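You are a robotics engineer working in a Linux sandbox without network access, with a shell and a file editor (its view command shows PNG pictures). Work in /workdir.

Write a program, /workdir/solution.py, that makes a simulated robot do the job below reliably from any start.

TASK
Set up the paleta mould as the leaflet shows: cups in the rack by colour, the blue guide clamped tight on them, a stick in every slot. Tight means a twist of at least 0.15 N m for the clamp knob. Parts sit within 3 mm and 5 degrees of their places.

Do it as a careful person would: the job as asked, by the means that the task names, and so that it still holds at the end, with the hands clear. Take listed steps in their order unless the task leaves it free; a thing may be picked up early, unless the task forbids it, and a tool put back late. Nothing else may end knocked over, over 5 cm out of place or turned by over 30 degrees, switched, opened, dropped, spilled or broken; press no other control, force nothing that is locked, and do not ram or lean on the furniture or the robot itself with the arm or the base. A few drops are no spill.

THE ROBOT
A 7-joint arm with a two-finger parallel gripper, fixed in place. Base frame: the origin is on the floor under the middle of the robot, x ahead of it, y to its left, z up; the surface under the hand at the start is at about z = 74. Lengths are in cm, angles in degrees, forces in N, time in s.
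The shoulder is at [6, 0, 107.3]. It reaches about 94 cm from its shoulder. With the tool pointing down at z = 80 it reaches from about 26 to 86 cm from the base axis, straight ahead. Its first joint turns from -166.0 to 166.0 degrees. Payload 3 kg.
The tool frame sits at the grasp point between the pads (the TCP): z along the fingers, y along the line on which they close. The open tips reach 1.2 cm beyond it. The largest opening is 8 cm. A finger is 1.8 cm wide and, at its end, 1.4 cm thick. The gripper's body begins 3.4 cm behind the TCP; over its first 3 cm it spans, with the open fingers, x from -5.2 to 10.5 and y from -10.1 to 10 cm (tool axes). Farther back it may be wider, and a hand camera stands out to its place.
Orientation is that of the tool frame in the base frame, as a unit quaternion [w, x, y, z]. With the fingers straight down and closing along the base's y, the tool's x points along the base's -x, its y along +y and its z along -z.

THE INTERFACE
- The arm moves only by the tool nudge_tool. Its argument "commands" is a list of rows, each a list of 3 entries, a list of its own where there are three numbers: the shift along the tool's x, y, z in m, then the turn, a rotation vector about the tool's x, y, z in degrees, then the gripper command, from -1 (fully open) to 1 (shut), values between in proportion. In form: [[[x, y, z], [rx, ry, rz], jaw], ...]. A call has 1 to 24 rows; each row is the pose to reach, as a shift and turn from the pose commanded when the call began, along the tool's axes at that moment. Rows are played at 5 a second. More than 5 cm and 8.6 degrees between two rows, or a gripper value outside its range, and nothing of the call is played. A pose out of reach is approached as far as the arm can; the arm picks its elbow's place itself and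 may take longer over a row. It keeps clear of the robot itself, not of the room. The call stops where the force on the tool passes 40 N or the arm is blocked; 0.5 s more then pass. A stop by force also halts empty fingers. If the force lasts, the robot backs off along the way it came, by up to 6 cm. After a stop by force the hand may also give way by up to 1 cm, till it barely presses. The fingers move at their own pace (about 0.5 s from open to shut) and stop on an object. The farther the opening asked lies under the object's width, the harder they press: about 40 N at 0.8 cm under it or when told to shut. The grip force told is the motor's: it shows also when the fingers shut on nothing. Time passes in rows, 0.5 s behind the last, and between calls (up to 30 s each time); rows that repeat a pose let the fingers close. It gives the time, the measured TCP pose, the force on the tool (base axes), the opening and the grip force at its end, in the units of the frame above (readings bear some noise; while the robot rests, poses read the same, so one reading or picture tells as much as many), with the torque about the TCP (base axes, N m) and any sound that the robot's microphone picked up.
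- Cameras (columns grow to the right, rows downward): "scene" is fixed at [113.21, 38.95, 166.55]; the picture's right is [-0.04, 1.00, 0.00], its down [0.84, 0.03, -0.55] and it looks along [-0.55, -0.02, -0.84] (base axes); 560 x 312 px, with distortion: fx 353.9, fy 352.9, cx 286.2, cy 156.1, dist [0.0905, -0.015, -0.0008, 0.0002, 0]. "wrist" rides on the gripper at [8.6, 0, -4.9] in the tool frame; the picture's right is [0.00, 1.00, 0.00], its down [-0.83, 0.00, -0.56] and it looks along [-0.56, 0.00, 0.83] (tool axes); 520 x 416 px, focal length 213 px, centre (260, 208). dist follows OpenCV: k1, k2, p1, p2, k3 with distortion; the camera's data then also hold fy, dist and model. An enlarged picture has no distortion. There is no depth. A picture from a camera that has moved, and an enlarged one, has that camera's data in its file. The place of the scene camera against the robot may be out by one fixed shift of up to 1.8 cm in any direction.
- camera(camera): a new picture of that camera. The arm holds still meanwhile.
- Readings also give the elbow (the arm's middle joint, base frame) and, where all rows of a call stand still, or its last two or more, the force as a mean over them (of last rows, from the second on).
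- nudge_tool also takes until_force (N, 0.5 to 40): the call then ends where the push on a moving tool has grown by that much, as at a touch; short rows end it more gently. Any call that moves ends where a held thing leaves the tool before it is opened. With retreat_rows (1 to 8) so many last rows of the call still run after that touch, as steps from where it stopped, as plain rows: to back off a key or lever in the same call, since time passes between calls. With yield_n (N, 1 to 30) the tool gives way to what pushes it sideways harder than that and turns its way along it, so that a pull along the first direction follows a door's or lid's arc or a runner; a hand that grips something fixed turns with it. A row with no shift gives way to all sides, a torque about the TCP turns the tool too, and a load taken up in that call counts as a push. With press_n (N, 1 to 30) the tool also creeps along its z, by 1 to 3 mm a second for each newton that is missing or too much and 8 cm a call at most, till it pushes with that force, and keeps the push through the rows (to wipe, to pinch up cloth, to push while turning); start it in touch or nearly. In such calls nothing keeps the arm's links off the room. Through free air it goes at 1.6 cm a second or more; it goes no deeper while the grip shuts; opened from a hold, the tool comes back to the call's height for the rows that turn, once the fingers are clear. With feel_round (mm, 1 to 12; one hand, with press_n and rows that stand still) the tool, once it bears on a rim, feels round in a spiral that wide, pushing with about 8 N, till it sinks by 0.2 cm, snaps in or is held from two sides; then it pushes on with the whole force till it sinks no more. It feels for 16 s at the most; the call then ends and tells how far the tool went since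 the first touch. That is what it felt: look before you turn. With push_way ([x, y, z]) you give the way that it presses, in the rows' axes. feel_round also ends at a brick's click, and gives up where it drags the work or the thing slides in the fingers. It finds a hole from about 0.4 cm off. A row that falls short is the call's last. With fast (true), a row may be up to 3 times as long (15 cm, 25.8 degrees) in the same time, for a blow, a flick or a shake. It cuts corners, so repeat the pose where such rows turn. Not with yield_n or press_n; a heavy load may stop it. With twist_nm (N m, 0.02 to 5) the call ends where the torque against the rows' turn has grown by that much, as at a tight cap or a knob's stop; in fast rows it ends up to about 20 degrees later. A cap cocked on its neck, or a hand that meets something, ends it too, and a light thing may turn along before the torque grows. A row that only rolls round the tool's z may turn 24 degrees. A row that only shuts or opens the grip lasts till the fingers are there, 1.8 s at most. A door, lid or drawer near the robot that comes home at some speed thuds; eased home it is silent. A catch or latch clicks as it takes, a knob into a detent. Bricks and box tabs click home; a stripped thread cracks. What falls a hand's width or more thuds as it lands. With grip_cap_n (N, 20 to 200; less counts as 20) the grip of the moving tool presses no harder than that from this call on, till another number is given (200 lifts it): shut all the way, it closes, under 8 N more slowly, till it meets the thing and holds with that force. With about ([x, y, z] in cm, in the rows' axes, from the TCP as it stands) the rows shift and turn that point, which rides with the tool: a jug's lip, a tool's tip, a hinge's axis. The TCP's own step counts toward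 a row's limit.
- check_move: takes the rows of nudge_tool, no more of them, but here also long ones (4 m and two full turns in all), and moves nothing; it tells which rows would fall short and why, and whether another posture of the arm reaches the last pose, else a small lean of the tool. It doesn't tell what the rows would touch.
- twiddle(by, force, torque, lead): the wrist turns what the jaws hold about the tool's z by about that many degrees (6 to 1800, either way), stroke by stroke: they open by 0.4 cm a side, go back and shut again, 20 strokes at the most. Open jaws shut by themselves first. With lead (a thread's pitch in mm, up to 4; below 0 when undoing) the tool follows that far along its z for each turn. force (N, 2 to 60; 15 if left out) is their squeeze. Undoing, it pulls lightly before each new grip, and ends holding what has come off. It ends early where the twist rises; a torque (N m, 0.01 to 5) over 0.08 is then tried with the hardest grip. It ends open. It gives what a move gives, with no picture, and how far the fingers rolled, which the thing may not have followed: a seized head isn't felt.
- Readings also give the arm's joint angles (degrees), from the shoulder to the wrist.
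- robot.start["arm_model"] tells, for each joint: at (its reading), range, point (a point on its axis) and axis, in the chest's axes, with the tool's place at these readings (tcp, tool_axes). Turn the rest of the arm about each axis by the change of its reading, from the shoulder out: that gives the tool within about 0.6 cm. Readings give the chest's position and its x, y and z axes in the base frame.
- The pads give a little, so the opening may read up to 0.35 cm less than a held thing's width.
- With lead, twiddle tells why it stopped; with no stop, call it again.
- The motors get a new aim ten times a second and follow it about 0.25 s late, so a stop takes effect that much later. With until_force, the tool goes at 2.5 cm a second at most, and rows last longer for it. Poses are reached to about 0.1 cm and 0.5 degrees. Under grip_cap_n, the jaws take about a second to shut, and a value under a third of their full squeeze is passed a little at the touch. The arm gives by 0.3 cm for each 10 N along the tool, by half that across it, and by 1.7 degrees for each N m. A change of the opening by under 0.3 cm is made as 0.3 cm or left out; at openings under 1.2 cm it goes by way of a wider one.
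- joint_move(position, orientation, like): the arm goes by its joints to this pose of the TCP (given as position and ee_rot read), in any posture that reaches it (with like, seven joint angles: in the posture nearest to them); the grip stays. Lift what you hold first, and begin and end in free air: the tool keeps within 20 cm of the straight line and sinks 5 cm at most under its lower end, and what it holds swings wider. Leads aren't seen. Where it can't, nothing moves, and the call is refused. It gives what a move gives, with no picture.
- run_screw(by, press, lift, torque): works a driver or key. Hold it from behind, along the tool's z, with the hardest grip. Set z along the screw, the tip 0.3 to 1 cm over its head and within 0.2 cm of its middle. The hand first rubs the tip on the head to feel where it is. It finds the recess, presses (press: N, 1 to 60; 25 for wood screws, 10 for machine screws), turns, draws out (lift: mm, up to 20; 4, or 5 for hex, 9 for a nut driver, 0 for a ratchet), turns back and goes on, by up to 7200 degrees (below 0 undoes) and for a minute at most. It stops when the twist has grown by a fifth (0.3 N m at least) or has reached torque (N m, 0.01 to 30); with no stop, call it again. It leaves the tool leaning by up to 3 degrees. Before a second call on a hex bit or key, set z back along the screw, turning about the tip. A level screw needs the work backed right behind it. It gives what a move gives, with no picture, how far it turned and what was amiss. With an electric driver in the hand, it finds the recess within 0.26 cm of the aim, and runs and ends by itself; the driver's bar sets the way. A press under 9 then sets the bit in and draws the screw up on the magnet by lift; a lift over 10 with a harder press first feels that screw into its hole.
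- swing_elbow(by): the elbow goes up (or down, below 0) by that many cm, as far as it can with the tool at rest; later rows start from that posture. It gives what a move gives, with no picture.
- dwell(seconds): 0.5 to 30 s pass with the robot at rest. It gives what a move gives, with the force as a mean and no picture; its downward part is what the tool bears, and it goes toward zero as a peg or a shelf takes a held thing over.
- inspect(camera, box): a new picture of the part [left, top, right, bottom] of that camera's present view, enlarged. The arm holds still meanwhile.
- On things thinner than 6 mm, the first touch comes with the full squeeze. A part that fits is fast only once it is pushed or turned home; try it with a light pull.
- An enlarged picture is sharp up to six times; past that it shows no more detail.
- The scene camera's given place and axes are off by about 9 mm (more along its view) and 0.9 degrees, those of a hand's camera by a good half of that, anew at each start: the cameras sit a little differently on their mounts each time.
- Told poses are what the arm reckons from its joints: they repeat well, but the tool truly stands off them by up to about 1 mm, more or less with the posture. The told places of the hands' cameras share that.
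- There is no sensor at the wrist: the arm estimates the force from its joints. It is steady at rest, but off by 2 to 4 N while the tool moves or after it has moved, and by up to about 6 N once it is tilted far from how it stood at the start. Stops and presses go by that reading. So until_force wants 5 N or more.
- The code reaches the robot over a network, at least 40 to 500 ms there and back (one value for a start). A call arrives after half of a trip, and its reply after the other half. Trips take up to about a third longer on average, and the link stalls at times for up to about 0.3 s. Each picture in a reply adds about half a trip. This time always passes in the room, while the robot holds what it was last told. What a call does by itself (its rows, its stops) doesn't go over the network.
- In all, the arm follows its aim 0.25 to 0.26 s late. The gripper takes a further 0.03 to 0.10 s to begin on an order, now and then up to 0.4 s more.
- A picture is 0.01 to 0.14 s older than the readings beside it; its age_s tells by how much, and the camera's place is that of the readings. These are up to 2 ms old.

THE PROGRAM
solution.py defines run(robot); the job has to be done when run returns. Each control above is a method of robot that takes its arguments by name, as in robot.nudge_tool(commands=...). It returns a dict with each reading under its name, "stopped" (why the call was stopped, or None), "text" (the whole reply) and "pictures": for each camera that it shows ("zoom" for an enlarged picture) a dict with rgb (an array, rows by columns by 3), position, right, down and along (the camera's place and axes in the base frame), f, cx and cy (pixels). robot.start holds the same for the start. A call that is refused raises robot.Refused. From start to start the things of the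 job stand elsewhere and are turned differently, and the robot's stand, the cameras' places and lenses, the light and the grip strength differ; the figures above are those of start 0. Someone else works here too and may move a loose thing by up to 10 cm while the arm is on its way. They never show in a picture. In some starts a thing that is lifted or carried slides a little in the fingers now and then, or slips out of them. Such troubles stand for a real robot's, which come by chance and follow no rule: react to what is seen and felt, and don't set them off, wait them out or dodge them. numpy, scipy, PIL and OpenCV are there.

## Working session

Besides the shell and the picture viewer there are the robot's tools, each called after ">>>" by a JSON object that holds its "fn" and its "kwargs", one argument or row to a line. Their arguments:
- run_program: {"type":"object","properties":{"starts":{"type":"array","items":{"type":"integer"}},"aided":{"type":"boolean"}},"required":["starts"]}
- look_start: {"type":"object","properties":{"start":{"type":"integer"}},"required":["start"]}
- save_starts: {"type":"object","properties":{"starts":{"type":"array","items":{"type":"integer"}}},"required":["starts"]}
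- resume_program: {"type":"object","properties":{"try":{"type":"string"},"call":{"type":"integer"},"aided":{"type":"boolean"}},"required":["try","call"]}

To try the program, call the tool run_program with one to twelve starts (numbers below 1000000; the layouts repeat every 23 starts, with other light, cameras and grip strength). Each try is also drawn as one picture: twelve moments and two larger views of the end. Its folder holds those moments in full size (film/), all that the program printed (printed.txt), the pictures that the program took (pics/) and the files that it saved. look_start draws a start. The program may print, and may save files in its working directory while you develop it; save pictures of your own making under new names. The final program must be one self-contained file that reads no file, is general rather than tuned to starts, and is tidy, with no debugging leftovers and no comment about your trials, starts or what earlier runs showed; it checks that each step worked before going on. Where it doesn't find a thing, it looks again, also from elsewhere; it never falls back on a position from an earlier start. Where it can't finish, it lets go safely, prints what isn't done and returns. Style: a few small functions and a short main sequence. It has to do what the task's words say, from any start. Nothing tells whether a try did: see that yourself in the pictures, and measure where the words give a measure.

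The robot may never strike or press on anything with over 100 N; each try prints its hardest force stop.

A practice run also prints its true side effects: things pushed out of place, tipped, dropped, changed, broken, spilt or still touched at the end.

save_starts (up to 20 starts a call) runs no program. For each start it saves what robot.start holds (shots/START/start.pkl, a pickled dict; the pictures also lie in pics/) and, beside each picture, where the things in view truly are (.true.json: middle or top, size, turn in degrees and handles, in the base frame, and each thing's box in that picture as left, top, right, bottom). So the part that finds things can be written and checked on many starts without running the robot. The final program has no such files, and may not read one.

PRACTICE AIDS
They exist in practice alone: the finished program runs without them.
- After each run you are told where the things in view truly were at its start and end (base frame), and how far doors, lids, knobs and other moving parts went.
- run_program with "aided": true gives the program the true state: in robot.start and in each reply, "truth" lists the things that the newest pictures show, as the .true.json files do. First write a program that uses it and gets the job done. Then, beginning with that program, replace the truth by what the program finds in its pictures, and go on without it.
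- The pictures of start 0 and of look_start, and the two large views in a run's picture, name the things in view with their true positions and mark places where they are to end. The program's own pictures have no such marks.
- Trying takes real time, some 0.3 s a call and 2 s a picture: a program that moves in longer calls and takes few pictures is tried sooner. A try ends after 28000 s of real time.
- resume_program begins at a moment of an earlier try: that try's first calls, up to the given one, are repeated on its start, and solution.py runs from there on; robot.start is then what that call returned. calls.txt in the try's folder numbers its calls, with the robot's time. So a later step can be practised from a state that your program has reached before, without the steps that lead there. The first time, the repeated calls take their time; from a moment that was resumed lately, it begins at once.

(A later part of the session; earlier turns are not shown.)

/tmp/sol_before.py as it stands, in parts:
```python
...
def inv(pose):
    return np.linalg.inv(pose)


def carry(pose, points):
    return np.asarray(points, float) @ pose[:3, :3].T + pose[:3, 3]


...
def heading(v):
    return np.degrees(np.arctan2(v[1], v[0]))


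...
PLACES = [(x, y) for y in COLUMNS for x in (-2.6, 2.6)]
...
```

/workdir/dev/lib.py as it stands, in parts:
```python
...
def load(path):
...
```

View /workdir/v/a.png

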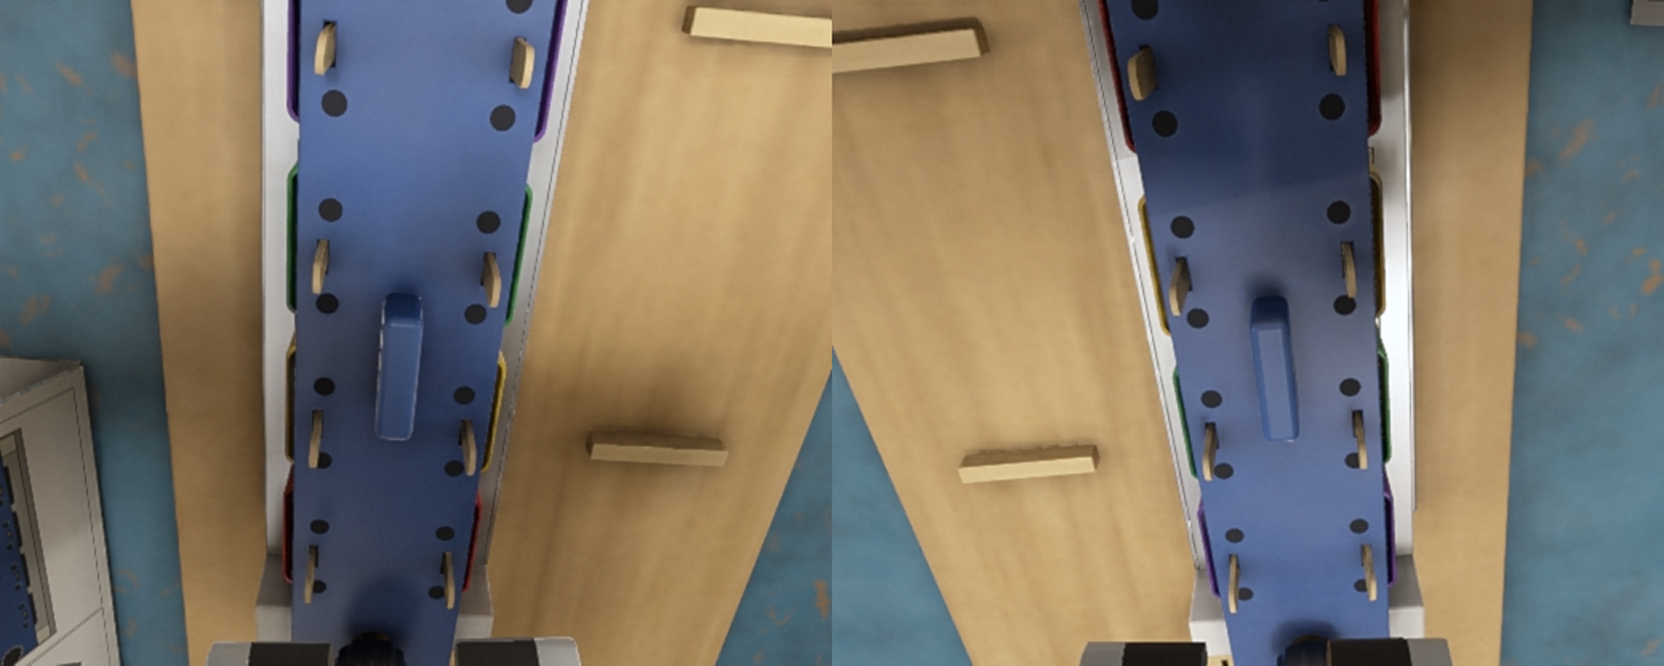

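View /workdir/runs/058_start1009/film.png

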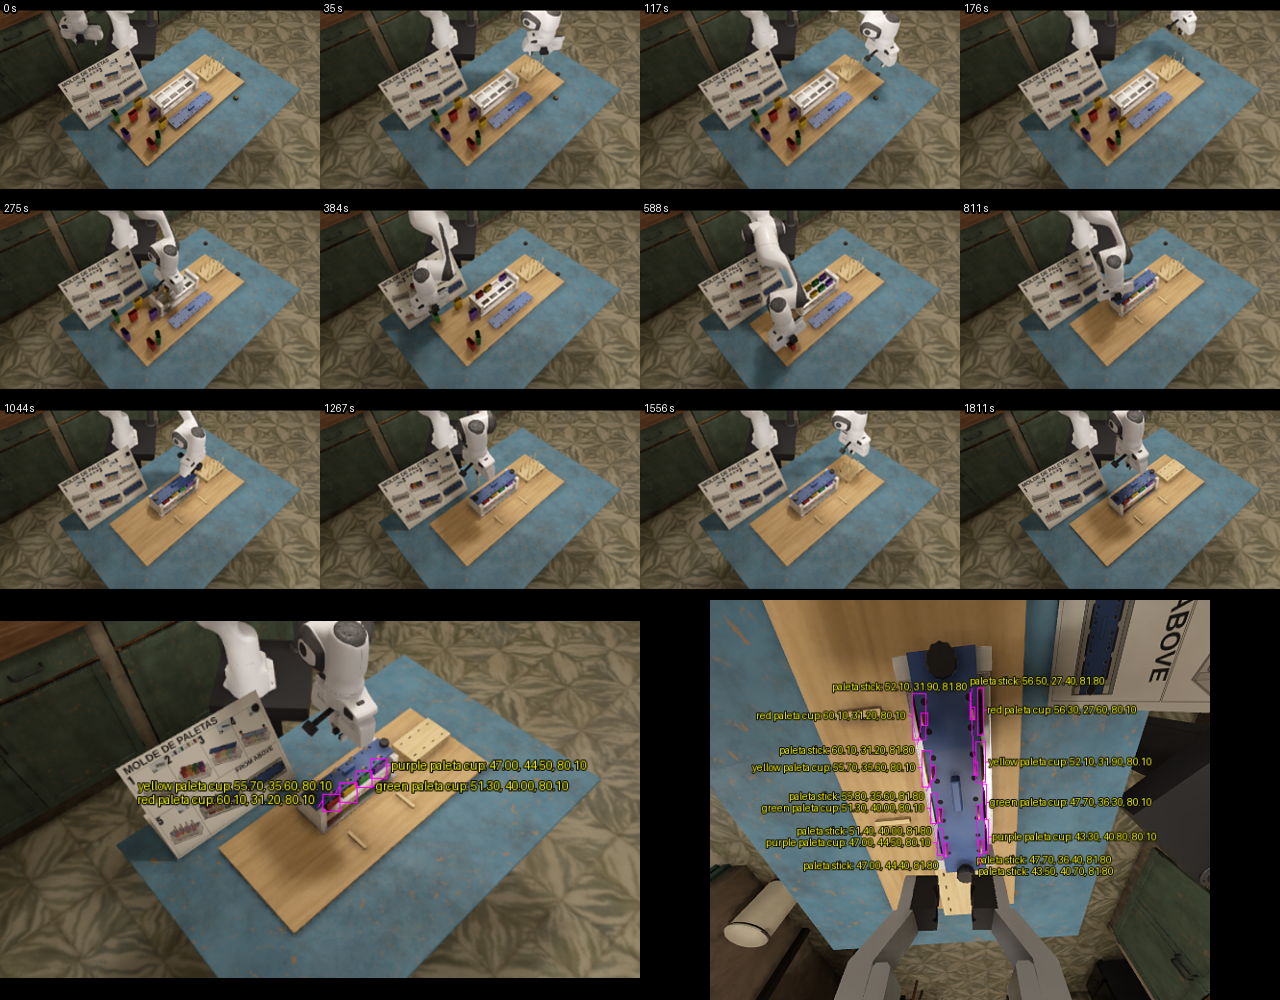

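```bash
cd /workdir && python3 - <<'E'
import json,glob,cv2,numpy as np
L=[l.split() for l in open('runs/058_start1009/calls.txt') if l[0].isdigit() or l[0]==' ']
print(' | '.join(f'{l[0]} {l[1]} {l[3][:5]}' for l in L if len(l)>3 and 1290<float(l[1])<1560))
print(json.load(open(sorted(glob.glob('runs/058_start1009/pics/9*_zoom.json'))[0])))
print([f.split('/')[-1][:-4] for f in sorted(glob.glob('runs/058_start1009/pics/[678]*_zoom.png'))])
E
python3 - <<'E'
import pickle,glob
L=pickle.load(open(sorted(glob.glob('/workdir/runs/044_*/log.pkl'))[0],'rb'))
for t in L['truths'][-1][1]:
    if 'stick' in t['name']: print(t); break
print(set(t['name'] for t in L['truths'][-1][1]))
E
ls runs/*/log.pkl | wc -l
```

```text
586 1293.7 nudge | 587 1297.6 nudge | 588 1298.9 joint | 589 1300.1 nudge | 590 1304.1 nudge | 591 1305.5 nudge | 592 1307.3 nudge | 593 1309.3 nudge | 594 1310.8 nudge | 595 1316.5 nudge | 596 1318.0 joint | 597 1319.9 nudge | 598 1320.2 camer | 599 1320.6 inspe | 600 1323.3 nudge | 601 1324.4 joint | 602 1324.8 camer | 603 1325.2 inspe | 604 1328.3 nudge | 605 1329.5 joint | 606 1329.8 camer | 607 1330.2 inspe | 608 1333.1 nudge | 609 1333.4 camer | 610 1333.9 inspe | 611 1347.5 nudge | 612 1347.8 camer | 613 1348.3 inspe | 614 1351.4 nudge | 615 1351.8 camer | 616 1352.2 inspe | 617 1355.3 nudge | 618 1356.6 joint | 619 1356.9 camer | 620 1357.3 inspe | 621 1360.2 nudge | 622 1361.4 joint | 623 1361.8 camer | 624 1362.2 inspe | 625 1364.5 nudge | 626 1365.6 joint | 627 1365.9 camer | 628 1366.3 inspe | 629 1372.3 nudge | 630 1373.9 joint | 631 1378.1 nudge | 632 1379.5 joint | 633 1379.8 camer | 634 1380.3 inspe | 635 1394.9 nudge | 636 1396.0 nudge | 637 1399.5 nudge | 638 1400.9 joint | 639 1402.5 nudge | 640 1403.8 nudge | 641 1409.3 nudge | 642 1410.5 nudge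 | 643 1412.0 nudge | 644 1413.9 nudge | 645 1415.9 nudge | 646 1420.7 nudge | 647 1422.0 joint | 648 1424.0 nudge | 649 1425.2 nudge | 650 1428.8 nudge | 651 1430.4 nudge | 652 1431.8 nudge | 653 1432.1 camer | 654 1432.6 inspe | 655 1438.7 nudge | 656 1442.6 nudge | 657 1443.6 nudge | 658 1443.9 camer | 659 1444.4 inspe | 660 1447.4 nudge | 661 1448.5 nudge | 662 1448.8 camer | 663 1449.2 inspe | 664 1452.0 nudge | 665 1453.2 joint | 666 1453.6 camer | 667 1454.0 inspe | 668 1455.3 nudge | 669 1458.5 nudge | 670 1459.9 joint | 671 1460.2 camer | 672 1460.7 inspe | 673 1463.3 nudge | 674 1464.3 nudge | 675 1464.6 camer | 676 1465.1 inspe | 677 1471.0 nudge | 678 1472.7 joint | 679 1476.3 nudge | 680 1477.7 joint | 681 1478.0 camer | 682 1478.4 inspe | 683 1482.8 nudge | 684 1487.8 nudge | 685 1489.3 joint | 686 1490.6 nudge | 687 1495.0 nudge | 688 1496.7 nudge | 689 1498.5 nudge | 690 1501.2 nudge | 691 1506.8 nudge | 692 1508.3 joint | 693 1509.4 nudge | 694 1510.6 nudge | 695 1510.9 camer | 696 1511.4 camer | 697 1511.9 inspe | 698 1513.3 nudge | 699 1513.6 camer | 700 1514.0 inspe | 701 1515.4 nudge | 702 1515.7 camer | 703 1516.2 inspe | 704 1517.6 nudge | 705 1519.3 nudge | 706 1519.6 camer | 707 1520.0 inspe | 708 1521.5 nudge | 709 1521.7 camer | 710 1522.2 inspe | 711 1523.6 nudge | 712 1523.9 camer | 713 1524.3 inspe | 714 1525.7 nudge | 715 1531.2 nudge | 716 1532.8 nudge | 717 1534.6 nudge | 718 1535.0 camer | 719 1535.4 inspe | 720 1540.8 nudge | 721 1545.5 nudge | 722 1547.0 joint | 723 1548.2 nudge | 724 1552.2 nudge | 725 1553.8 nudge | 726 1555.5 nudge | 727 1557.5 nudge | 728 1558.7 joint
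{'position': [58.39, 25.44, 95.64], 'right': [-0.7099, -0.7043, 0.0017], 'down': [-0.5792, 0.5852, 0.5675], 'along': [-0.4007, 0.4019, -0.8233], 'f': 1120.6, 'cx': 294.2, 'cy': 0.0, 'age_s': 0.048}
['603_zoom', '606_zoom', '610_zoom', '613_zoom', '628_zoom', '631_zoom', '638_zoom', '652_zoom', '656_zoom', '660_zoom', '664_zoom', '667_zoom', '670_zoom', '674_zoom', '678_zoom', '682_zoom', '688_zoom', '709_zoom', '714_zoom', '718_zoom', '722_zoom', '727_zoom', '731_zoom', '738_zoom', '753_zoom', '756_zoom', '759_zoom', '763_zoom', '766_zoom', '769_zoom', '775_zoom', '791_zoom', '794_zoom', '801_zoom', '815_zoom', '818_zoom', '825_zoom', '838_zoom', '841_zoom', '848_zoom', '860_zoom', '863_zoom', '870_zoom', '883_zoom', '886_zoom', '892_zoom', '895_zoom']
{'name': 'paleta stick', 'centre': [-3.1, 59.7, 81.8], 'size': [1.0, 0.2, 11.4], 'yaw': -180.0, 'tilt': 0, 'foot_top_z': [76.1, 87.5]}
{'yellow paleta cup', 'green paleta cup', 'red paleta cup', 'paleta stick', 'purple paleta cup'}
96
```

```bash
cd /workdir && cat src/g_bench.py; cat src/i_plan.py
```

```text
# ---------------------------------------------------------------- the bench: what stands where, and safe ways between

class Bench:
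    """What is known about the table, and moves that keep clear of it."""

    def __init__(self, robot):
        self.arm = Arm(robot)
        self.board = self.rack = self.leaflet = self.holder = None
        self.things = []
        self.held = self.hold = None
        self.aim, self.snags = self.arm.pose, []

    def all(self, kind):
        return [thing for thing in self.things if thing.kind is kind]

    def fixtures(self):
        boxes = [box(self.board, *corners) for corners in [TABLE, BOARD] + SUPPORTS] + [box(self.rack, *corners) for corners in RACK_BOXES]
        boxes.append(box(self.leaflet @ LEAFLET_FACE, (-LEAFLET_HEIGHT / 2, -LEAFLET_WIDTH / 2, -0.5),
                         (LEAFLET_HEIGHT / 2, LEAFLET_WIDTH / 2, 0.3)))
        boxes.append(box(self.leaflet, (-22, -LEAFLET_WIDTH / 2, 0), (-12, LEAFLET_WIDTH / 2, 20)))
        return boxes + [box(self.holder, *HOLDER)]

    def obstacles(self, without=None):
        return self.fixtures() + [box(thing.pose, *corners) for thing in self.things for corners in thing.kind.boxes
                                  if thing.pose is not None and thing not in (without, self.held)]

    def keep_outs(self):
        """The obstacles, and all the room into which a part may have been moved."""
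        return self.obstacles() + [box(self.board, (-14, -55, -20), (30, 45, 11.5))]

    def move_rack(self, pose):
        """Notes where the rack is now; what sits in it goes along."""
        for thing in self.things:
            if thing.done:
                thing.pose = pose @ inv(self.rack) @ thing.pose
        self.rack = pose

    def free_seats(self, thing):
        """The seats for its kind that no other thing takes up."""
        others = [inv(self.rack) @ other.pose for other in self.all(thing.kind) if other is not thing and other.pose is not None]
        return [seat for seat in thing.kind.seats if all(apart(seat, pose) > 2 for pose in others)]

    def gaps(self, poses, joints, boxes, opening=None):
        """The gaps that the hand with its load, and the arm, leave at each pose."""
        balls = hand_balls(self.arm.width if opening is None else opening)
        if self.held:
            load = self.held.kind.balls
            balls = np.concatenate([balls, np.column_stack([carry(self.held.in_hand, load[:, :3]), load[:, 3]])])
        return clearance(boxes, poses, balls), self.arm.linkage.clearance(boxes, joints)

    def snagged(self, poses):
        """For each tool pose, how often a step that aimed near it has gone wrong."""
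        return sum((np.linalg.norm(poses[:, :2, 3] - snag[:2, 3], axis=1) < 2.5)
                   & (np.linalg.norm(poses[:, :3, :3] - snag[:3, :3], axis=(1, 2)) < 0.3) for snag in self.snags)

    def dodge(self, poses, swing):
        """That swing of the elbow, or as much more as keeps it off the robot's own pole at these poses and a little lower."""
        linkage, poses = self.arm.linkage, np.concatenate([poses, shift(z=-6) @ poses])
        while swing < 40 and linkage.clearance([POLE], linkage.solve(poses, swing)[0]).min() < 2.5:
            swing += 10
        return swing

    def route(self, goal, swing, height):
        """Three legs to the goal (up to that height, across by the joints, down), the joint angles on each and whether they reach."""
        arm, linkage = self.arm, self.arm.linkage
        start, end = [shift(z=max(height - pose[2, 3], 0)) @ pose for pose in (arm.pose, goal)]
        up, down = [arm.pose] + between(arm.pose, start, 3), [end] + between(end, goal, 3)
        joints, reached = linkage.solve(up + [start, end] + down, np.repeat([arm.joints[2], 0, swing], [len(up), 2, len(down)]), 0.4)
        first, last = joints[len(up):len(up) + 2]
        first[6] += np.round((arm.joints[6] - first[6]) / 360) * 360
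        across = np.linspace(first, last, int((np.abs(last - first) / [3, 3, 5, 5, 6, 6, 6]).max()) + 2)
        legs = up, [start] + list(linkage.poses(across)[1:-1]) + [end], down
        return legs, (joints[:len(up)], across, joints[-len(down):]), reached[len(up) + 1:].all()

    def travel(self, goal, swing=0.0):
        """Goes to a pose in free air by the lowest clear way, and arrives with the elbow at that swing."""
        arm, boxes, best, self.aim = self.arm, self.keep_outs(), (-99, None), goal
        for height in min(arm.pose[2, 3], goal[2, 3]) + np.array([0, 2, 4, 6, 9, 12, 16, 21, 27, 34, 42]):
            legs, joints, reached = self.route(goal, swing, height)
            up, across, down = [np.array(self.gaps(*leg, boxes)).T - (1.5, 4.5) for leg in zip(legs, joints)]
            spare = min((up - np.minimum(up[0] - 0.1, 0)).min(), across.min(), (down - np.minimum(down[-1] - 0.1, 0)).min())
            if reached and spare > best[0]:
                best = spare, legs
            if best[0] >= 0:
                break
        if best[0] < -1:
            raise Trouble("no clear way for the arm")
        for leg, elbow in zip(best[1], (None, 0.0, swing)):
            self.go(leg, elbow)

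    def go(self, leg, elbow):
        """Follows one leg of a route, in short parts while the elbow has to change."""
        arm = self.arm
        way = [pose for a, b in zip([arm.pose] + leg[1:], leg[1:]) for pose in between(a, b, 4.6, 8)]
        while way:
            count = 24
            if elbow is not None:
                near_pole = self.dodge([arm.pose] + way[:24], elbow) != elbow
                arm.pose_elbow(self.dodge([arm.pose] + way[:6], elbow) if near_pole else elbow)
                count = 6 if near_pole or abs(arm.joints[2] - elbow) > 20 else 24
            part, way = way[:count], way[count:]
            if way or apart(arm.pose, part[-1]) > 0.25 or np.linalg.norm(rotvec(inv(arm.pose) @ part[-1])) > 0.5:
                stop = arm.follow(between(arm.pose, part[0], 4.9, 8.5) + part[1:])
                if stop == OUT_OF_REACH:
                    arm.straighten()
                if stop:
                    raise Trouble(f"a move was stopped: {stop}")

    def hidden(self, view, thing):
        """Whether something else stands between the camera and a thing."""
        return distance_to(self.obstacles(thing), np.linspace(view.pose[:3, 3], thing.middle, 60)).min() < 0.7

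    def bearing(self, point):
        return heading(point - self.arm.linkage.shoulder)

    def reach(self, thing):
        return np.linalg.norm((thing.middle - self.arm.linkage.shoulder)[:2])

    def view_of(self, point, distance, yaw, lean=0.0):
        """Looks at a point with the hand camera, from as near to the wished stand as the arm can."""
        mount, stands = self.arm.mounts[0], []
        for farther, swing, tilt in itertools.product((0, 4, 9, 16), (0, 20, -20, 45, -45, 80, -80), (0, 12, -12, 26)):
            pose = downward((0, 0, 0), self.bearing(point) + yaw + swing, lean + tilt)
            pose[:3, 3] = point - carry(pose @ mount, (distance + farther) * Z)
            crowded = max(self.bearing(pose[:3, 3]) - POLE_BEARING - 15, 0)
            stands.append((farther / 4 + abs(swing) / 20 + abs(tilt) / 12 + crowded / 4, pose))
        poses = [pose for _, pose in sorted(stands, key=lambda stand: stand[0])]
        joints, reached = self.arm.linkage.solve(poses)
        hand, links = self.gaps(poses, joints, self.keep_outs())
        for good in np.flatnonzero(reached & (hand > 2) & (links > 4))[:12:3]:
            with contextlib.suppress(Trouble):
                self.travel(poses[good])
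                return self.arm.look()
        raise Trouble("no place to look from")

    def views_of(self, frame, points, yaws, lean):
        """Enlarged pictures of the points, from these yaws to the frame's x."""
        middle = points.mean(0)
        square = (heading(frame[:3, 0]) - self.bearing(middle) + 90) % 180 - 90
        return [self.arm.zoom(self.view_of(middle, 24, square + yaw, lean), points, 12) for yaw in yaws]


# ---------------------------------------------------------------- choosing holds

Step = namedtuple("Step", "cost hold tool stop seat swing", defaults=(None, None, 0.0))
REGRIP_COST = 2.5


def strain(bench, thing, tools, width, swing=0.0):
    """What it costs to hold a thing with the tool at each pose; infinite where the arm can't, or would touch.

    For a stick the fingertips may graze the ground, and close at a slope.
    """
    costs, boxes = np.full(len(tools), np.inf), bench.obstacles(thing)
    graze, slope = (0.35, 0.35) if thing.kind is STICK else (0.0, 0.15)
    tools = shift(z=graze) @ tools
    live = np.flatnonzero((tools[:, 2, 2] < -0.4) & (np.abs(tools[:, 2, 1]) < slope) & bench.arm.linkage.spans(tools))
    if not len(live):
        return costs
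    boxes = [one for one in boxes if distance_to([one], tools[live, :3, 3]).min() < 45]
    near = [one for one in boxes if distance_to([one], tools[live, :3, 3]).min() < 20]
    gap = clearance(near, tools[live], hand_balls(width + 2 * MARGIN))
    live, gap = live[gap > 0.12], gap[gap > 0.12]
    if len(live):
        joints, reached = bench.arm.linkage.solve(tools[live], swing)
        room = bench.arm.linkage.clearance(boxes, joints)
        cost = (2 * np.exp(-gap / 0.3) + 2 * np.exp(-room / 1.5) + 2 * (1 + tools[live, 2, 2]) + 0.5 * ramp(joints[:, 3], 55, 31)
                + ramp(np.abs(joints[:, 6] + 45), 100, 150) + ramp(np.abs(tools[live, 2, 1]), 0.1, 0.3)
                + 2 * ramp(joints[:, 5], 15, 0) + 0.5 * bench.snagged(tools[live]))
        costs[live] = np.where(reached & (room > 1.2), cost, np.inf)
    return costs


def with_headroom(bench, costs, tools, heights):
    """The costs of tool poses, infinite where the arm can't also hold the tool that much higher."""
    live, raised = np.isfinite(costs), np.array(tools)
    raised[..., 2, 3] += heights
    if live.any():
        live[live] = bench.arm.linkage.solve(raised[live], care=0.6)[1]
    return np.where(live, costs, np.inf)


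def hold_costs(bench, thing, poses, holds):
    """For each pose of a thing and each hold, the least cost and the tool's pose, over the thing's like sides."""
    tools = np.asarray(poses)[:, None, None] @ np.array(thing.kind.likes) @ np.array([hold.pose for hold in holds])[:, None]
    costs, widths = np.empty(tools.shape[:3]), np.array([hold.width for hold in holds])
    for width in set(widths):
        some = tools[:, widths == width]
        costs[:, widths == width] = strain(bench, thing, some.reshape(-1, 4, 4), width).reshape(some.shape[:3])
    best = costs.argmin(2)[..., None, None, None]
    return costs.min(2) + [hold.cost for hold in holds], np.take_along_axis(tools, best, 2)[:, :, 0]


def free_spot(bench, thing):
    """The middle of the emptiest level patch within easy reach, short of where the elbow meets the robot's pole."""
    boxes = bench.obstacles(thing)
    points = carry(bench.board, grid(np.arange(-20, 30, 2.0), np.arange(-50, 50, 2.0), [0.0]).reshape(-1, 3))
    heights = ground(boxes, points[:, None] + ring(6, 6, 0, 6, 8))
    points[:, 2] = heights[:, 0]
    offsets = (points - bench.arm.linkage.shoulder).T
    reach = np.hypot(*offsets[:2])
    merit = np.minimum(distance_to(boxes[2:], points + 5 * Z), 18) - 0.5 * np.maximum(np.abs(reach - 62) - 6, 0)
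    merit -= 0.02 * np.linalg.norm(points - thing.middle, axis=1) + np.maximum(heading(offsets) - POLE_BEARING + 8, 0)
    return points[np.where((np.ptp(heights, axis=1) < 0.1) & (heights[:, 0] > 0), merit, -99).argmax()]


def stops_for(bench, thing, high=True):
    """Poses in which a thing may be set down for a new hold; a knob has room to be turned over on the guide."""
    spots = [free_spot(bench, thing)]
    if thing.kind is KNOB and high and covered(bench):
        spots += [carry(bench.rack, (0, y, GUIDE_TOP)) for y in (-7.0, 7.0)]
    return [level(spot, bench.bearing(spot) + yaw) @ rest for spot in spots for rest in thing.kind.rests[:2 + (thing.kind is CUP)]
            for yaw in np.arange(0, 360 / thing.kind.sides if rest[2, 2] > 0.5 else 360, 45)]


def plan(bench, thing, seats, direct=False):
    """The cheapest first step toward one of the seats, or None where no hold reaches the thing."""
    holds, stops = thing.kind.holds, [bench.rack @ seat for seat in seats]
    (here,), (tools,) = hold_costs(bench, thing, [thing.pose], holds)
    at_release = [hold._replace(pose=shift(z=hold.drop) @ hold.pose, cost=hold.cost if hold.final else np.inf) for hold in holds]
    onward = there = with_headroom(bench, *hold_costs(bench, thing, stops, at_release), [thing.kind.hover - hold.drop for hold in holds])
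    if not direct and (here + there).min() > REGRIP_COST and np.isfinite(here).any():
        stops += stops_for(bench, thing)
        costs = hold_costs(bench, thing, stops[len(seats):], holds)[0]
        for _ in range(4):
            onward = np.vstack([there, costs + (costs + onward.min(0)).min(1)[:, None] + REGRIP_COST])
    stop, hold = np.unravel_index((here + onward).argmin(), onward.shape)
    cost = here[hold] + onward[stop, hold]
    return Step(cost, holds[hold], tools[hold], stops[stop], seats[stop] if stop < len(seats) else None) if np.isfinite(cost) else None


def pinches(thing, yaw):
    """The nearest points at which fingers that close across that yaw meet two sides of a thing: each with width and slant."""
    frame = level(thing.middle, yaw)
    for corners, _ in thing.kind.bodies:
        corners = carry(inv(frame) @ thing.pose, corners)
        faces = ConvexHull(corners).equations
        sides = faces[faces[:, 1] > 0], faces[faces[:, 1] <= 0] * (1, -1, 1, 1)
        for z in corners[:, 2].max() - np.array([0.2, 0.5, 0.9, 1.4]):
            found = []
            for x in np.arange(corners[:, 0].min() + 0.2, 0.6, 0.3):
                depths = [-(side @ (x, 0, z, 1)) / np.maximum(side[:, 1], 1e-6) for side in sides]
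                slant = max(angle(side[depth.argmin(), :3], Y) for side, depth in zip(sides, depths))
                left, right = depths[0].min(), depths[1].min()
                if slant < 27 and 1.2 < left + right < 8 - 2 * MARGIN:
                    found.append((carry(frame, (x, (left - right) / 2, z)), left + right, slant))
            yield from found[:3]


def plan_fetch(bench, thing):
    """A pinch with the very fingertips and the arm stretched out, for a thing that no proper hold reaches; or None."""
    tools, doubts, widths, steps = [], [], [], []
    for yaw in bench.bearing(thing.middle) + np.array([0, 7, -7, 15, -15, 25, -25, 37, -37, 50, -50, 70, -70]):
        stances = [(downward((0, 0, 0), yaw + 180, -lean) @ shift(-x, 0, -z), doubt) for lean in (0, 10, 18, 22, 26, 29, 32, 36, 40, 45)
                   for x, z, doubt in ((0, 0.2, 0), (0.2, 0.6, 0.4), (-0.4, 0.9, 1), (0.1, 0.9, 1), (0.6, 0.9, 1.5))]
        for (point, width, slant), (stance, doubt) in itertools.product(pinches(thing, yaw), stances):
            tools.append(shift(*point) @ stance)
            doubts.append(doubt + slant / 15 + 0.3 * np.linalg.norm(point - thing.middle))
            widths.append(min(round(2 * width + 0.3 + 1.8 * np.tan(np.radians(slant))) / 2, 8 - 2 * MARGIN))
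    tools, doubts, widths = np.array(tools), np.array(doubts), np.array(widths)
    for swings in ((0,), (-30, 30), (-60, 60)):
        for swing, width in itertools.product(swings, set(widths)):
            some = tools[widths == width]
            costs = strain(bench, thing, some, width, swing) + doubts[widths == width]
            tool = some[costs.argmin()]
            steps += [Step(costs.min(), Hold(inv(thing.pose) @ tool, width, 0), tool, swing=swing)] * int(np.isfinite(costs.min()))
        if steps:
            return min(steps, key=lambda step: step.cost)
    return None


def at_its_turn(bench, thing):
    """The bench as it will stand when a cup or a knob is needed."""
    later, guide = copy.copy(bench), copy.copy(bench.all(GUIDE)[0])
    later.things = [other for other in bench.things if other is thing or other.kind in (KNOB, STICK)] + [guide]
    if thing.kind is KNOB:
        guide.seat, guide.pose = GUIDE.seats[0], bench.rack @ GUIDE.seats[0]
    return later


def sweeps(bench, thing, cup, way, length):
    """Steps in which a cup is set down behind a thing, to push it so far along that heading."""
    (here,), (tools,) = hold_costs(bench, cup, [cup.pose], CUP.holds)
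    frame, boxes = level(thing.middle, way), bench.obstacles(thing)
    walls = np.pad(np.linspace(*np.split(CUP.corners, 2), 30).reshape(-1, 3), ((0, 0), (0, 1)))
    back, _, foot = carry(inv(frame) @ thing.pose, thing.kind.corners).min(0)
    for side, (heel, lean) in itertools.product((0, 0.9, -0.9, 1.6, -1.6), ((0, 0), (0, 15), (0, 30), (15, 0), (-15, 0), (25, 0), (-25, 0))):
        start = frame @ shift(back - 0.5 - lean / 20, side, foot + 0.4 + abs(heel) / 27) @ turn(heel, lean) @ shift(x=-0.9)
        end = shift(*frame[:3, 0] * (length + 0.5)) @ start
        path = between(start, end, 2) + [start]
        if min(clearance(boxes, shift(*frame[:3, 1] * miss) @ path, walls).min() for miss in (-0.4, 0.4)) > 0.2:
            costs = here + hold_costs(bench, cup, [start, end], CUP.holds)[0].sum(0) + abs(side) + (abs(heel) + lean) / 30
            yield Step(costs.min(), CUP.holds[costs.argmin()], tools[costs.argmin()], start), end[:3, 3] - start[:3, 3]


def fetch_costs(bench, thing):
    """What it costs to fetch a thing now, and at its turn."""
    steps = plan_fetch(bench, thing), plan_fetch(at_its_turn(bench, thing), thing)
    return [step.cost if step else np.inf for step in steps]


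def slides(bench, thing, ways, lengths):
    """The headings and lengths by which a thing could slide freely, each with the bench and the thing as they would then stand."""
    moved, trial, boxes = copy.copy(thing), copy.copy(bench), bench.obstacles(thing)
    trial.things = [moved if other is thing else other for other in bench.things]
    for way, length in itertools.product(heading(bench.board[:3, 0]) + ways, lengths):
        moved.pose = shift(*carry(turn(z=way), length * X)) @ thing.pose
        if clearance(boxes, shift(z=0.3) @ between(thing.pose, moved.pose, 1), thing.kind.balls).min() > -0.1:
            yield way, length, trial, moved


def plan_rake(bench, thing, cup, limit):
    """A push with a cup that leaves a thing where fetching it costs less than the limit: a step and a shift, or None."""
    pushes = []
    for way, length, trial, moved in slides(bench, thing, np.arange(84, 277, 8), (2, 3.5, 6, 9, 13, 18)):
        cost = min(fetch_costs(trial, moved))
        if cost < limit:
            pushes += [(2 * cost + push.cost + length / 8, push, travel) for push, travel in sweeps(bench, thing, cup, way, length)]
    return cheapest(pushes)


def plan_drag(bench, stick):
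    """A tool pose with the shut fingertips on a stick, and a shift that brings it to where a hold reaches it; or None."""
    tools = np.array([downward(carry(stick.pose, height * Z), yaw, -lean) @ shift(*side * Y - FINGERTIP) for height in (0.7, 3, 5.7, 8.4, 10.7)
                      for yaw in range(0, 360, 20) for lean in (10, 25, 40) for side in (-0.7, 0.7)])
    here, pulls = strain(bench, stick, tools, -2 * MARGIN), []
    tools, here = tools[np.isfinite(here)], here[np.isfinite(here)]
    for _, length, trial, moved in slides(bench, stick, np.arange(0, 360, 15), (2, 4, 7, 11, 16) * bool(len(tools))):
        step, travel = plan(trial, moved, bench.free_seats(stick)[:2]), moved.middle - stick.middle
        if step:
            costs = here + sum(strain(bench, stick, shift(*travel * share) @ tools, -2 * MARGIN) for share in (0.33, 0.67, 1)) / 3
            pulls.append((step.cost + costs.min() + length / 5, tools[costs.argmin()], travel))
    return cheapest(pulls)


def cheapest(options):
    """Of tuples that begin with a cost, the rest of the cheapest; None where none is finite."""
    best = min(options, key=lambda option: option[0], default=[np.inf])
    return best[1:] if np.isfinite(best[0]) else None


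def easiest(bench, poses, height=4.0):
    """Of these poses of the held thing and their likes, the one that the tool lowers it to most easily from that height, or None."""
    poses = [pose @ like for pose in poses for like in bench.held.kind.likes]
    tools = shift(z=0.3) @ np.array(poses) @ inv(bench.held.in_hand)
    costs = with_headroom(bench, strain(bench, bench.held, tools, bench.arm.width), tools, height)
    return poses[costs.argmin()] if np.isfinite(costs.min()) else None
```

```bash
cd /workdir && cat > dev/o56.py <<'E'
# seated sticks in aided runs: offsets from their seats, yaw and tilt
import sys; sys.path.insert(0,'dev')
from lib import *
import os
rows=[]
for f in sorted(glob.glob('runs/*/log.pkl')):
    r=f.split('/')[1]
    try: L=pickle.load(open(f,'rb'))
    except Exception as e: continue
    T=L.get('truths')
    if not T or L.get('rack') is None: continue
    best=None
    for n,tr in T[::-1][:6]:
        s=[t for t in tr if 'stick' in t['name'] and t['centre'][2]<82.6 and t['centre'][2]>81.3]
        if best is None or len(s)>len(best): best=s
    rack=L['rack']; out=[]
    for t in best:
        p=carry(inv(rack),np.array(t['centre'],float))
        d=min((p[:2]-q for q in np.array(PLACES)),key=np.linalg.norm)
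        if np.linalg.norm(d)>2: continue
        yaw=(t['yaw']-heading(rack[:3,1])+90)%180-90
        out.append((*d,yaw,t['tilt']))
    if out:
        o=np.array(out); o[:,:2]-=np.median(o[:,:2],0) if len(o)>4 else 0
        bad=[x.round(2).tolist() for x in o if np.hypot(*x[:2])>0.2 or abs(x[2])>2 or x[3]>1]
        print(r,len(o),'max',np.abs(o).max(0).round(2),bad)
    del L
E
python3 dev/o56.py 2>&1 | tail -70
python3 - <<'E'
import cv2,numpy as np
ims=[]
for n in [631,638,652,656,688,709,714,738,753,759,769,775]:
    i=cv2.imread(f'/workdir/runs/058_start1009/pics/{n}_zoom.png'); cv2.putText(i,str(n),(4,20),0,.7,(0,255,255),2); ims.append(i)
cv2.imwrite('/workdir/v/a.png',cv2.resize(np.vstack([np.hstack(ims[i:i+4]) for i in range(0,12,4)]),None,fx=.8,fy=.8,interpolation=cv2.INTER_AREA))
E
```

```text
Traceback (most recent call last):
  File "/workdir/dev/o56.py", line 10, in <module>
    T=L.get('truths')
      ^^^^^
AttributeError: 'list' object has no attribute 'get'
```

View /workdir/v/a.png

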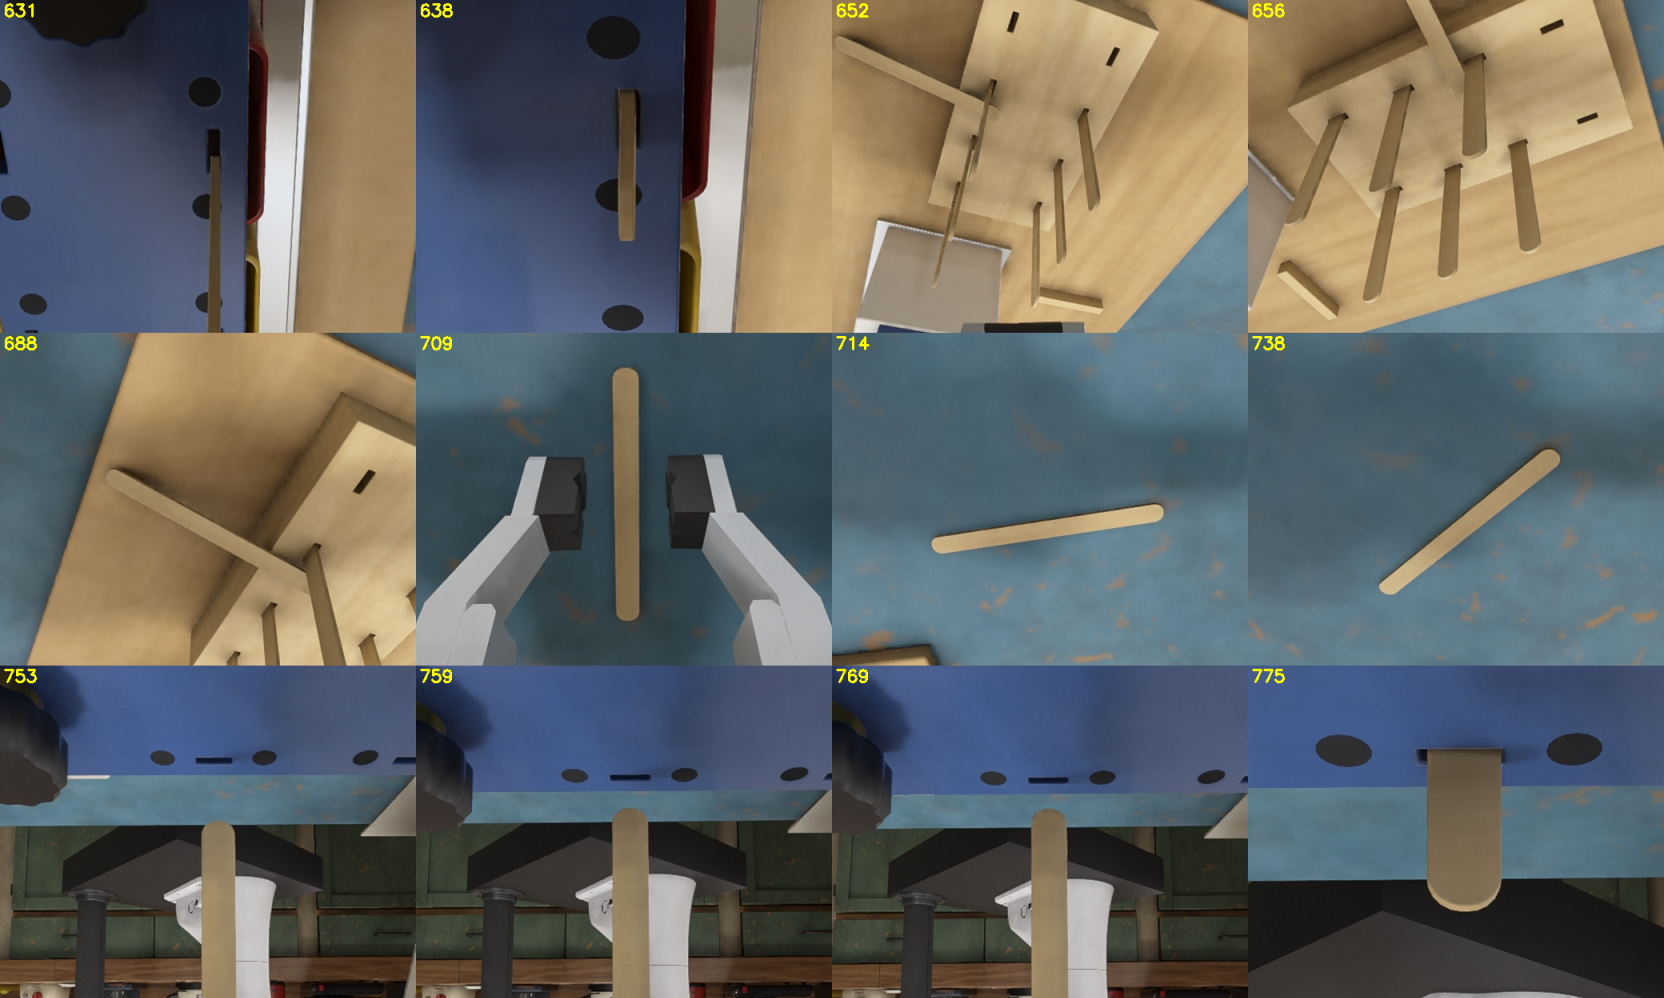

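```bash
cd /workdir && sed -i 's/    T=L.get(.truths.)/    if not isinstance(L,dict): continue\n    T=L.get("truths")/' dev/o56.py && python3 dev/o56.py 2>&1 | tail -70; cat src/c_arm.py | sed -n '/^class Arm/,$p'
```

```text
021_start10 4 max [0.07 0.27 1.08 1.  ] [[0.03, 0.27, 0.08, 0.0]]
021_start6 8 max [0.06 0.11 0.73 1.  ] []
024_start1 1 max [0.03 0.09 0.03 1.  ] []
028_start14 8 max [0.07 0.2  0.62 1.  ] []
029_start18 8 max [0.07 0.1  0.18 0.  ] []
029_start9 8 max [0.03 0.12 0.9  0.  ] []
034_start0 8 max [0.05 0.12 0.54 1.  ] []
034_start21 8 max [0.08 0.14 0.24 1.  ] []
034_start8 4 max [0.06 0.16 0.56 1.  ] []
039_start21 7 max [  0.27   0.11   2.11 180.  ] [[-0.02, 0.11, 2.11, 2.0], [0.27, 0.02, 2.11, 175.0], [0.01, -0.04, 0.11, 180.0]]
040_start12 8 max [0.05 0.08 0.53 1.  ] []
040_start13 8 max [0.07 0.1  0.08 1.  ] []
040_start2 8 max [0.09 0.08 0.21 0.  ] []
040_start8 8 max [0.11 0.1  0.58 1.  ] []
041_start1 8 max [0.07 0.17 0.3  1.  ] []
041_start20 8 max [0.1  0.1  0.54 0.  ] []
041_start3 8 max [0.05 0.1  0.77 1.  ] []
041_start4 8 max [0.1  0.1  0.32 1.  ] []
041_start5 8 max [0.06 0.13 0.36 1.  ] []
041_start7 8 max [0.06 0.1  0.05 1.  ] []
042_start52 8 max [0.04 0.14 0.8  1.  ] []
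042_start57 8 max [0.11 0.05 0.61 0.  ] []
042_start62 8 max [0.07 0.11 0.58 1.  ] []
042_start65 8 max [0.05 0.1  0.78 1.  ] []
042_start68 8 max [0.07 0.07 0.63 1.  ] []
043_start61 8 max [0.06 0.13 0.51 1.  ] []
043_start63 8 max [0.11 0.05 0.08 1.  ] []
044_start56 8 max [0.06 0.12 0.81 1.  ] []
044_start79 8 max [0.11 0.11 0.11 0.  ] []
044_start86 8 max [0.06 0.02 0.51 1.  ] []
class Arm:
    """The robot, in absolute poses, with its corrected cameras."""

    def __init__(self, robot):
        self.robot = robot
        self.linkage = Linkage(robot.start)
        self.opening = 8.0
        self.mounts = []
        self.skew = {"wrist": np.eye(4), "scene": np.eye(4)}
        self.gain = {"wrist": np.ones(3), "scene": np.ones(3)}
        self.note(robot.start)
        self.steady(robot.start["pictures"]["wrist"])

    def note(self, reply):
        w, x, y, z = reply["ee_rot"]
        self.pose = shift(*reply["position"])
        self.pose[:3, :3] = Rotation.from_quat([x, y, z, w]).as_matrix()
        self.joints, self.width = np.array(reply["joint angles"]), reply["width"]
        self.force, self.steadied = np.array(reply["force"]), False
        return reply

    def steady(self, picture):
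        """Takes the tool's pose from the hand camera's place, which is told with less noise."""
        camera = camera_pose(picture)
        if not self.steadied:
            self.mounts.append(inv(self.pose) @ camera)
        mount = np.mean(self.mounts, 0)
        mount[:3, :3] = Rotation.from_matrix(mount[:3, :3]).as_matrix()
        self.pose, self.steadied = camera @ inv(mount), True

    def follow(self, poses, **options):
        """Moves through the poses; gives the reason for a stop, or None."""
        for first in range(0, len(poses), 24):
            steps = [inv(self.pose) @ pose for pose in poses[first:first + 24]]
            rows = [[(step[:3, 3] / 100).tolist(), rotvec(step).tolist(), 1 - self.opening / 4] for step in steps]
            reply = self.note(self.robot.nudge_tool(commands=rows, **options))
            if reply["stopped"] or any(key.startswith(OUT_OF_REACH) for key in reply):
                return reply["stopped"] or OUT_OF_REACH
        return None

    def line(self, pose, step=3.0, **options):
        return self.follow(between(self.pose, pose, step) + [pose], **options)

    def rise(self, height, step=3.0):
        return self.line(shift(z=height) @ self.pose, step)

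    def jaws(self, opening, **options):
        self.opening = float(np.clip(opening, 0, 8))
        self.follow([self.pose] * 3, **options)

    def joint_move(self, pose, like):
        """Goes to a pose in the posture nearest to those joint angles; False where the robot refuses."""
        x, y, z, w = Rotation.from_matrix(pose[:3, :3]).as_quat()
        try:
            self.note(self.robot.joint_move(position=pose[:3, 3].tolist(), orientation=[w, x, y, z], like=like.tolist()))
        except self.robot.Refused:
            note('ELBOW refused', self.joints)
            return False
        return True

    def pose_elbow(self, swing, slack=5):
        """Brings the elbow toward that swing in small steps, as far as the robot lets it, with the tool at rest in free air."""
        pose = self.pose
        for _ in range(7):
            change = swing - self.joints[2]
            (like,), (reached,) = self.linkage.solve([pose], self.joints[2] + np.clip(1.1 * change, -22, 22), 0.3)
            if abs(change) < slack or not reached or not self.joint_move(pose, like):
                return

    def take_posture(self, joints, moves=1):
        postures = np.linspace(self.joints, joints, moves + 1)[1:]
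        return all(self.joint_move(pose, like) for pose, like in zip(self.linkage.poses(postures), postures))

    def leave_pole(self):
        """Frees an arm that stands close to the robot's pole: forward if it can, else behind the pole and over its top."""
        ahead = (25 * self.pose[0, :3] / 100).tolist()
        if self.pose[0, 3] > 10 or "fall short" not in self.robot.check_move(commands=[[ahead, [0, 0, 0], -1]])["text"]:
            self.line(shift(x=25) @ self.pose)
            return
        self.line(shift(*BEHIND_POLE - self.pose[:3, 3]) @ self.pose)
        raised = self.joints.copy()
        raised[[1, 3, 5]] = -45, 45, 40
        if not all(self.take_posture(joints, 3) for joints in (raised, (45, -45, 0, 45, 0, 40, 0), (45, *PLAIN))):
            raise Trouble("the arm is caught at its pole")

    def straighten(self):
        """Lifts the hand high over everything, and takes the arm out of a twisted posture."""
        self.rise(max(HIGH - self.pose[2, 3], 1))
        bearing = heading(self.pose[:3, 3] - self.linkage.shoulder)
        plain = (min(bearing, 75), *PLAIN)
        if self.pose[2, 3] > HIGH - 6 and (abs(self.joints[2]) > 15 or bearing > 90) and not self.take_posture(plain):
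            self.leave_pole()
            self.take_posture(plain)
        note('STRAIGHT', self.joints)

    def look(self, camera="wrist"):
        picture = self.robot.camera(camera=camera)["pictures"][camera]
        if camera == "wrist":
            self.steady(picture)
        return View(self, camera, picture)

    def zoom(self, view, points, margin=8):
        """An enlarged picture of the points, or the view itself where that gains nothing."""
        size = np.array(view.rgb.shape[1::-1])
        pixels = view.project(np.reshape(points, (-1, 3)))
        low, high = np.clip(pixels.min(0) - margin, 0, size), np.clip(pixels.max(0) + margin, 0, size)
        if (high - low).min() < 4 or ((high - low) / size).max() > 0.85:
            return view
        half = np.maximum((high - low) / 2, size / 12)
        middle = np.clip((low + high) / 2, half, size - half)
        frame = [int(v) for v in (*middle - half, *middle + half)]
        return View(self, view.camera, self.robot.inspect(camera=view.camera, box=frame)["pictures"]["zoom"])
```

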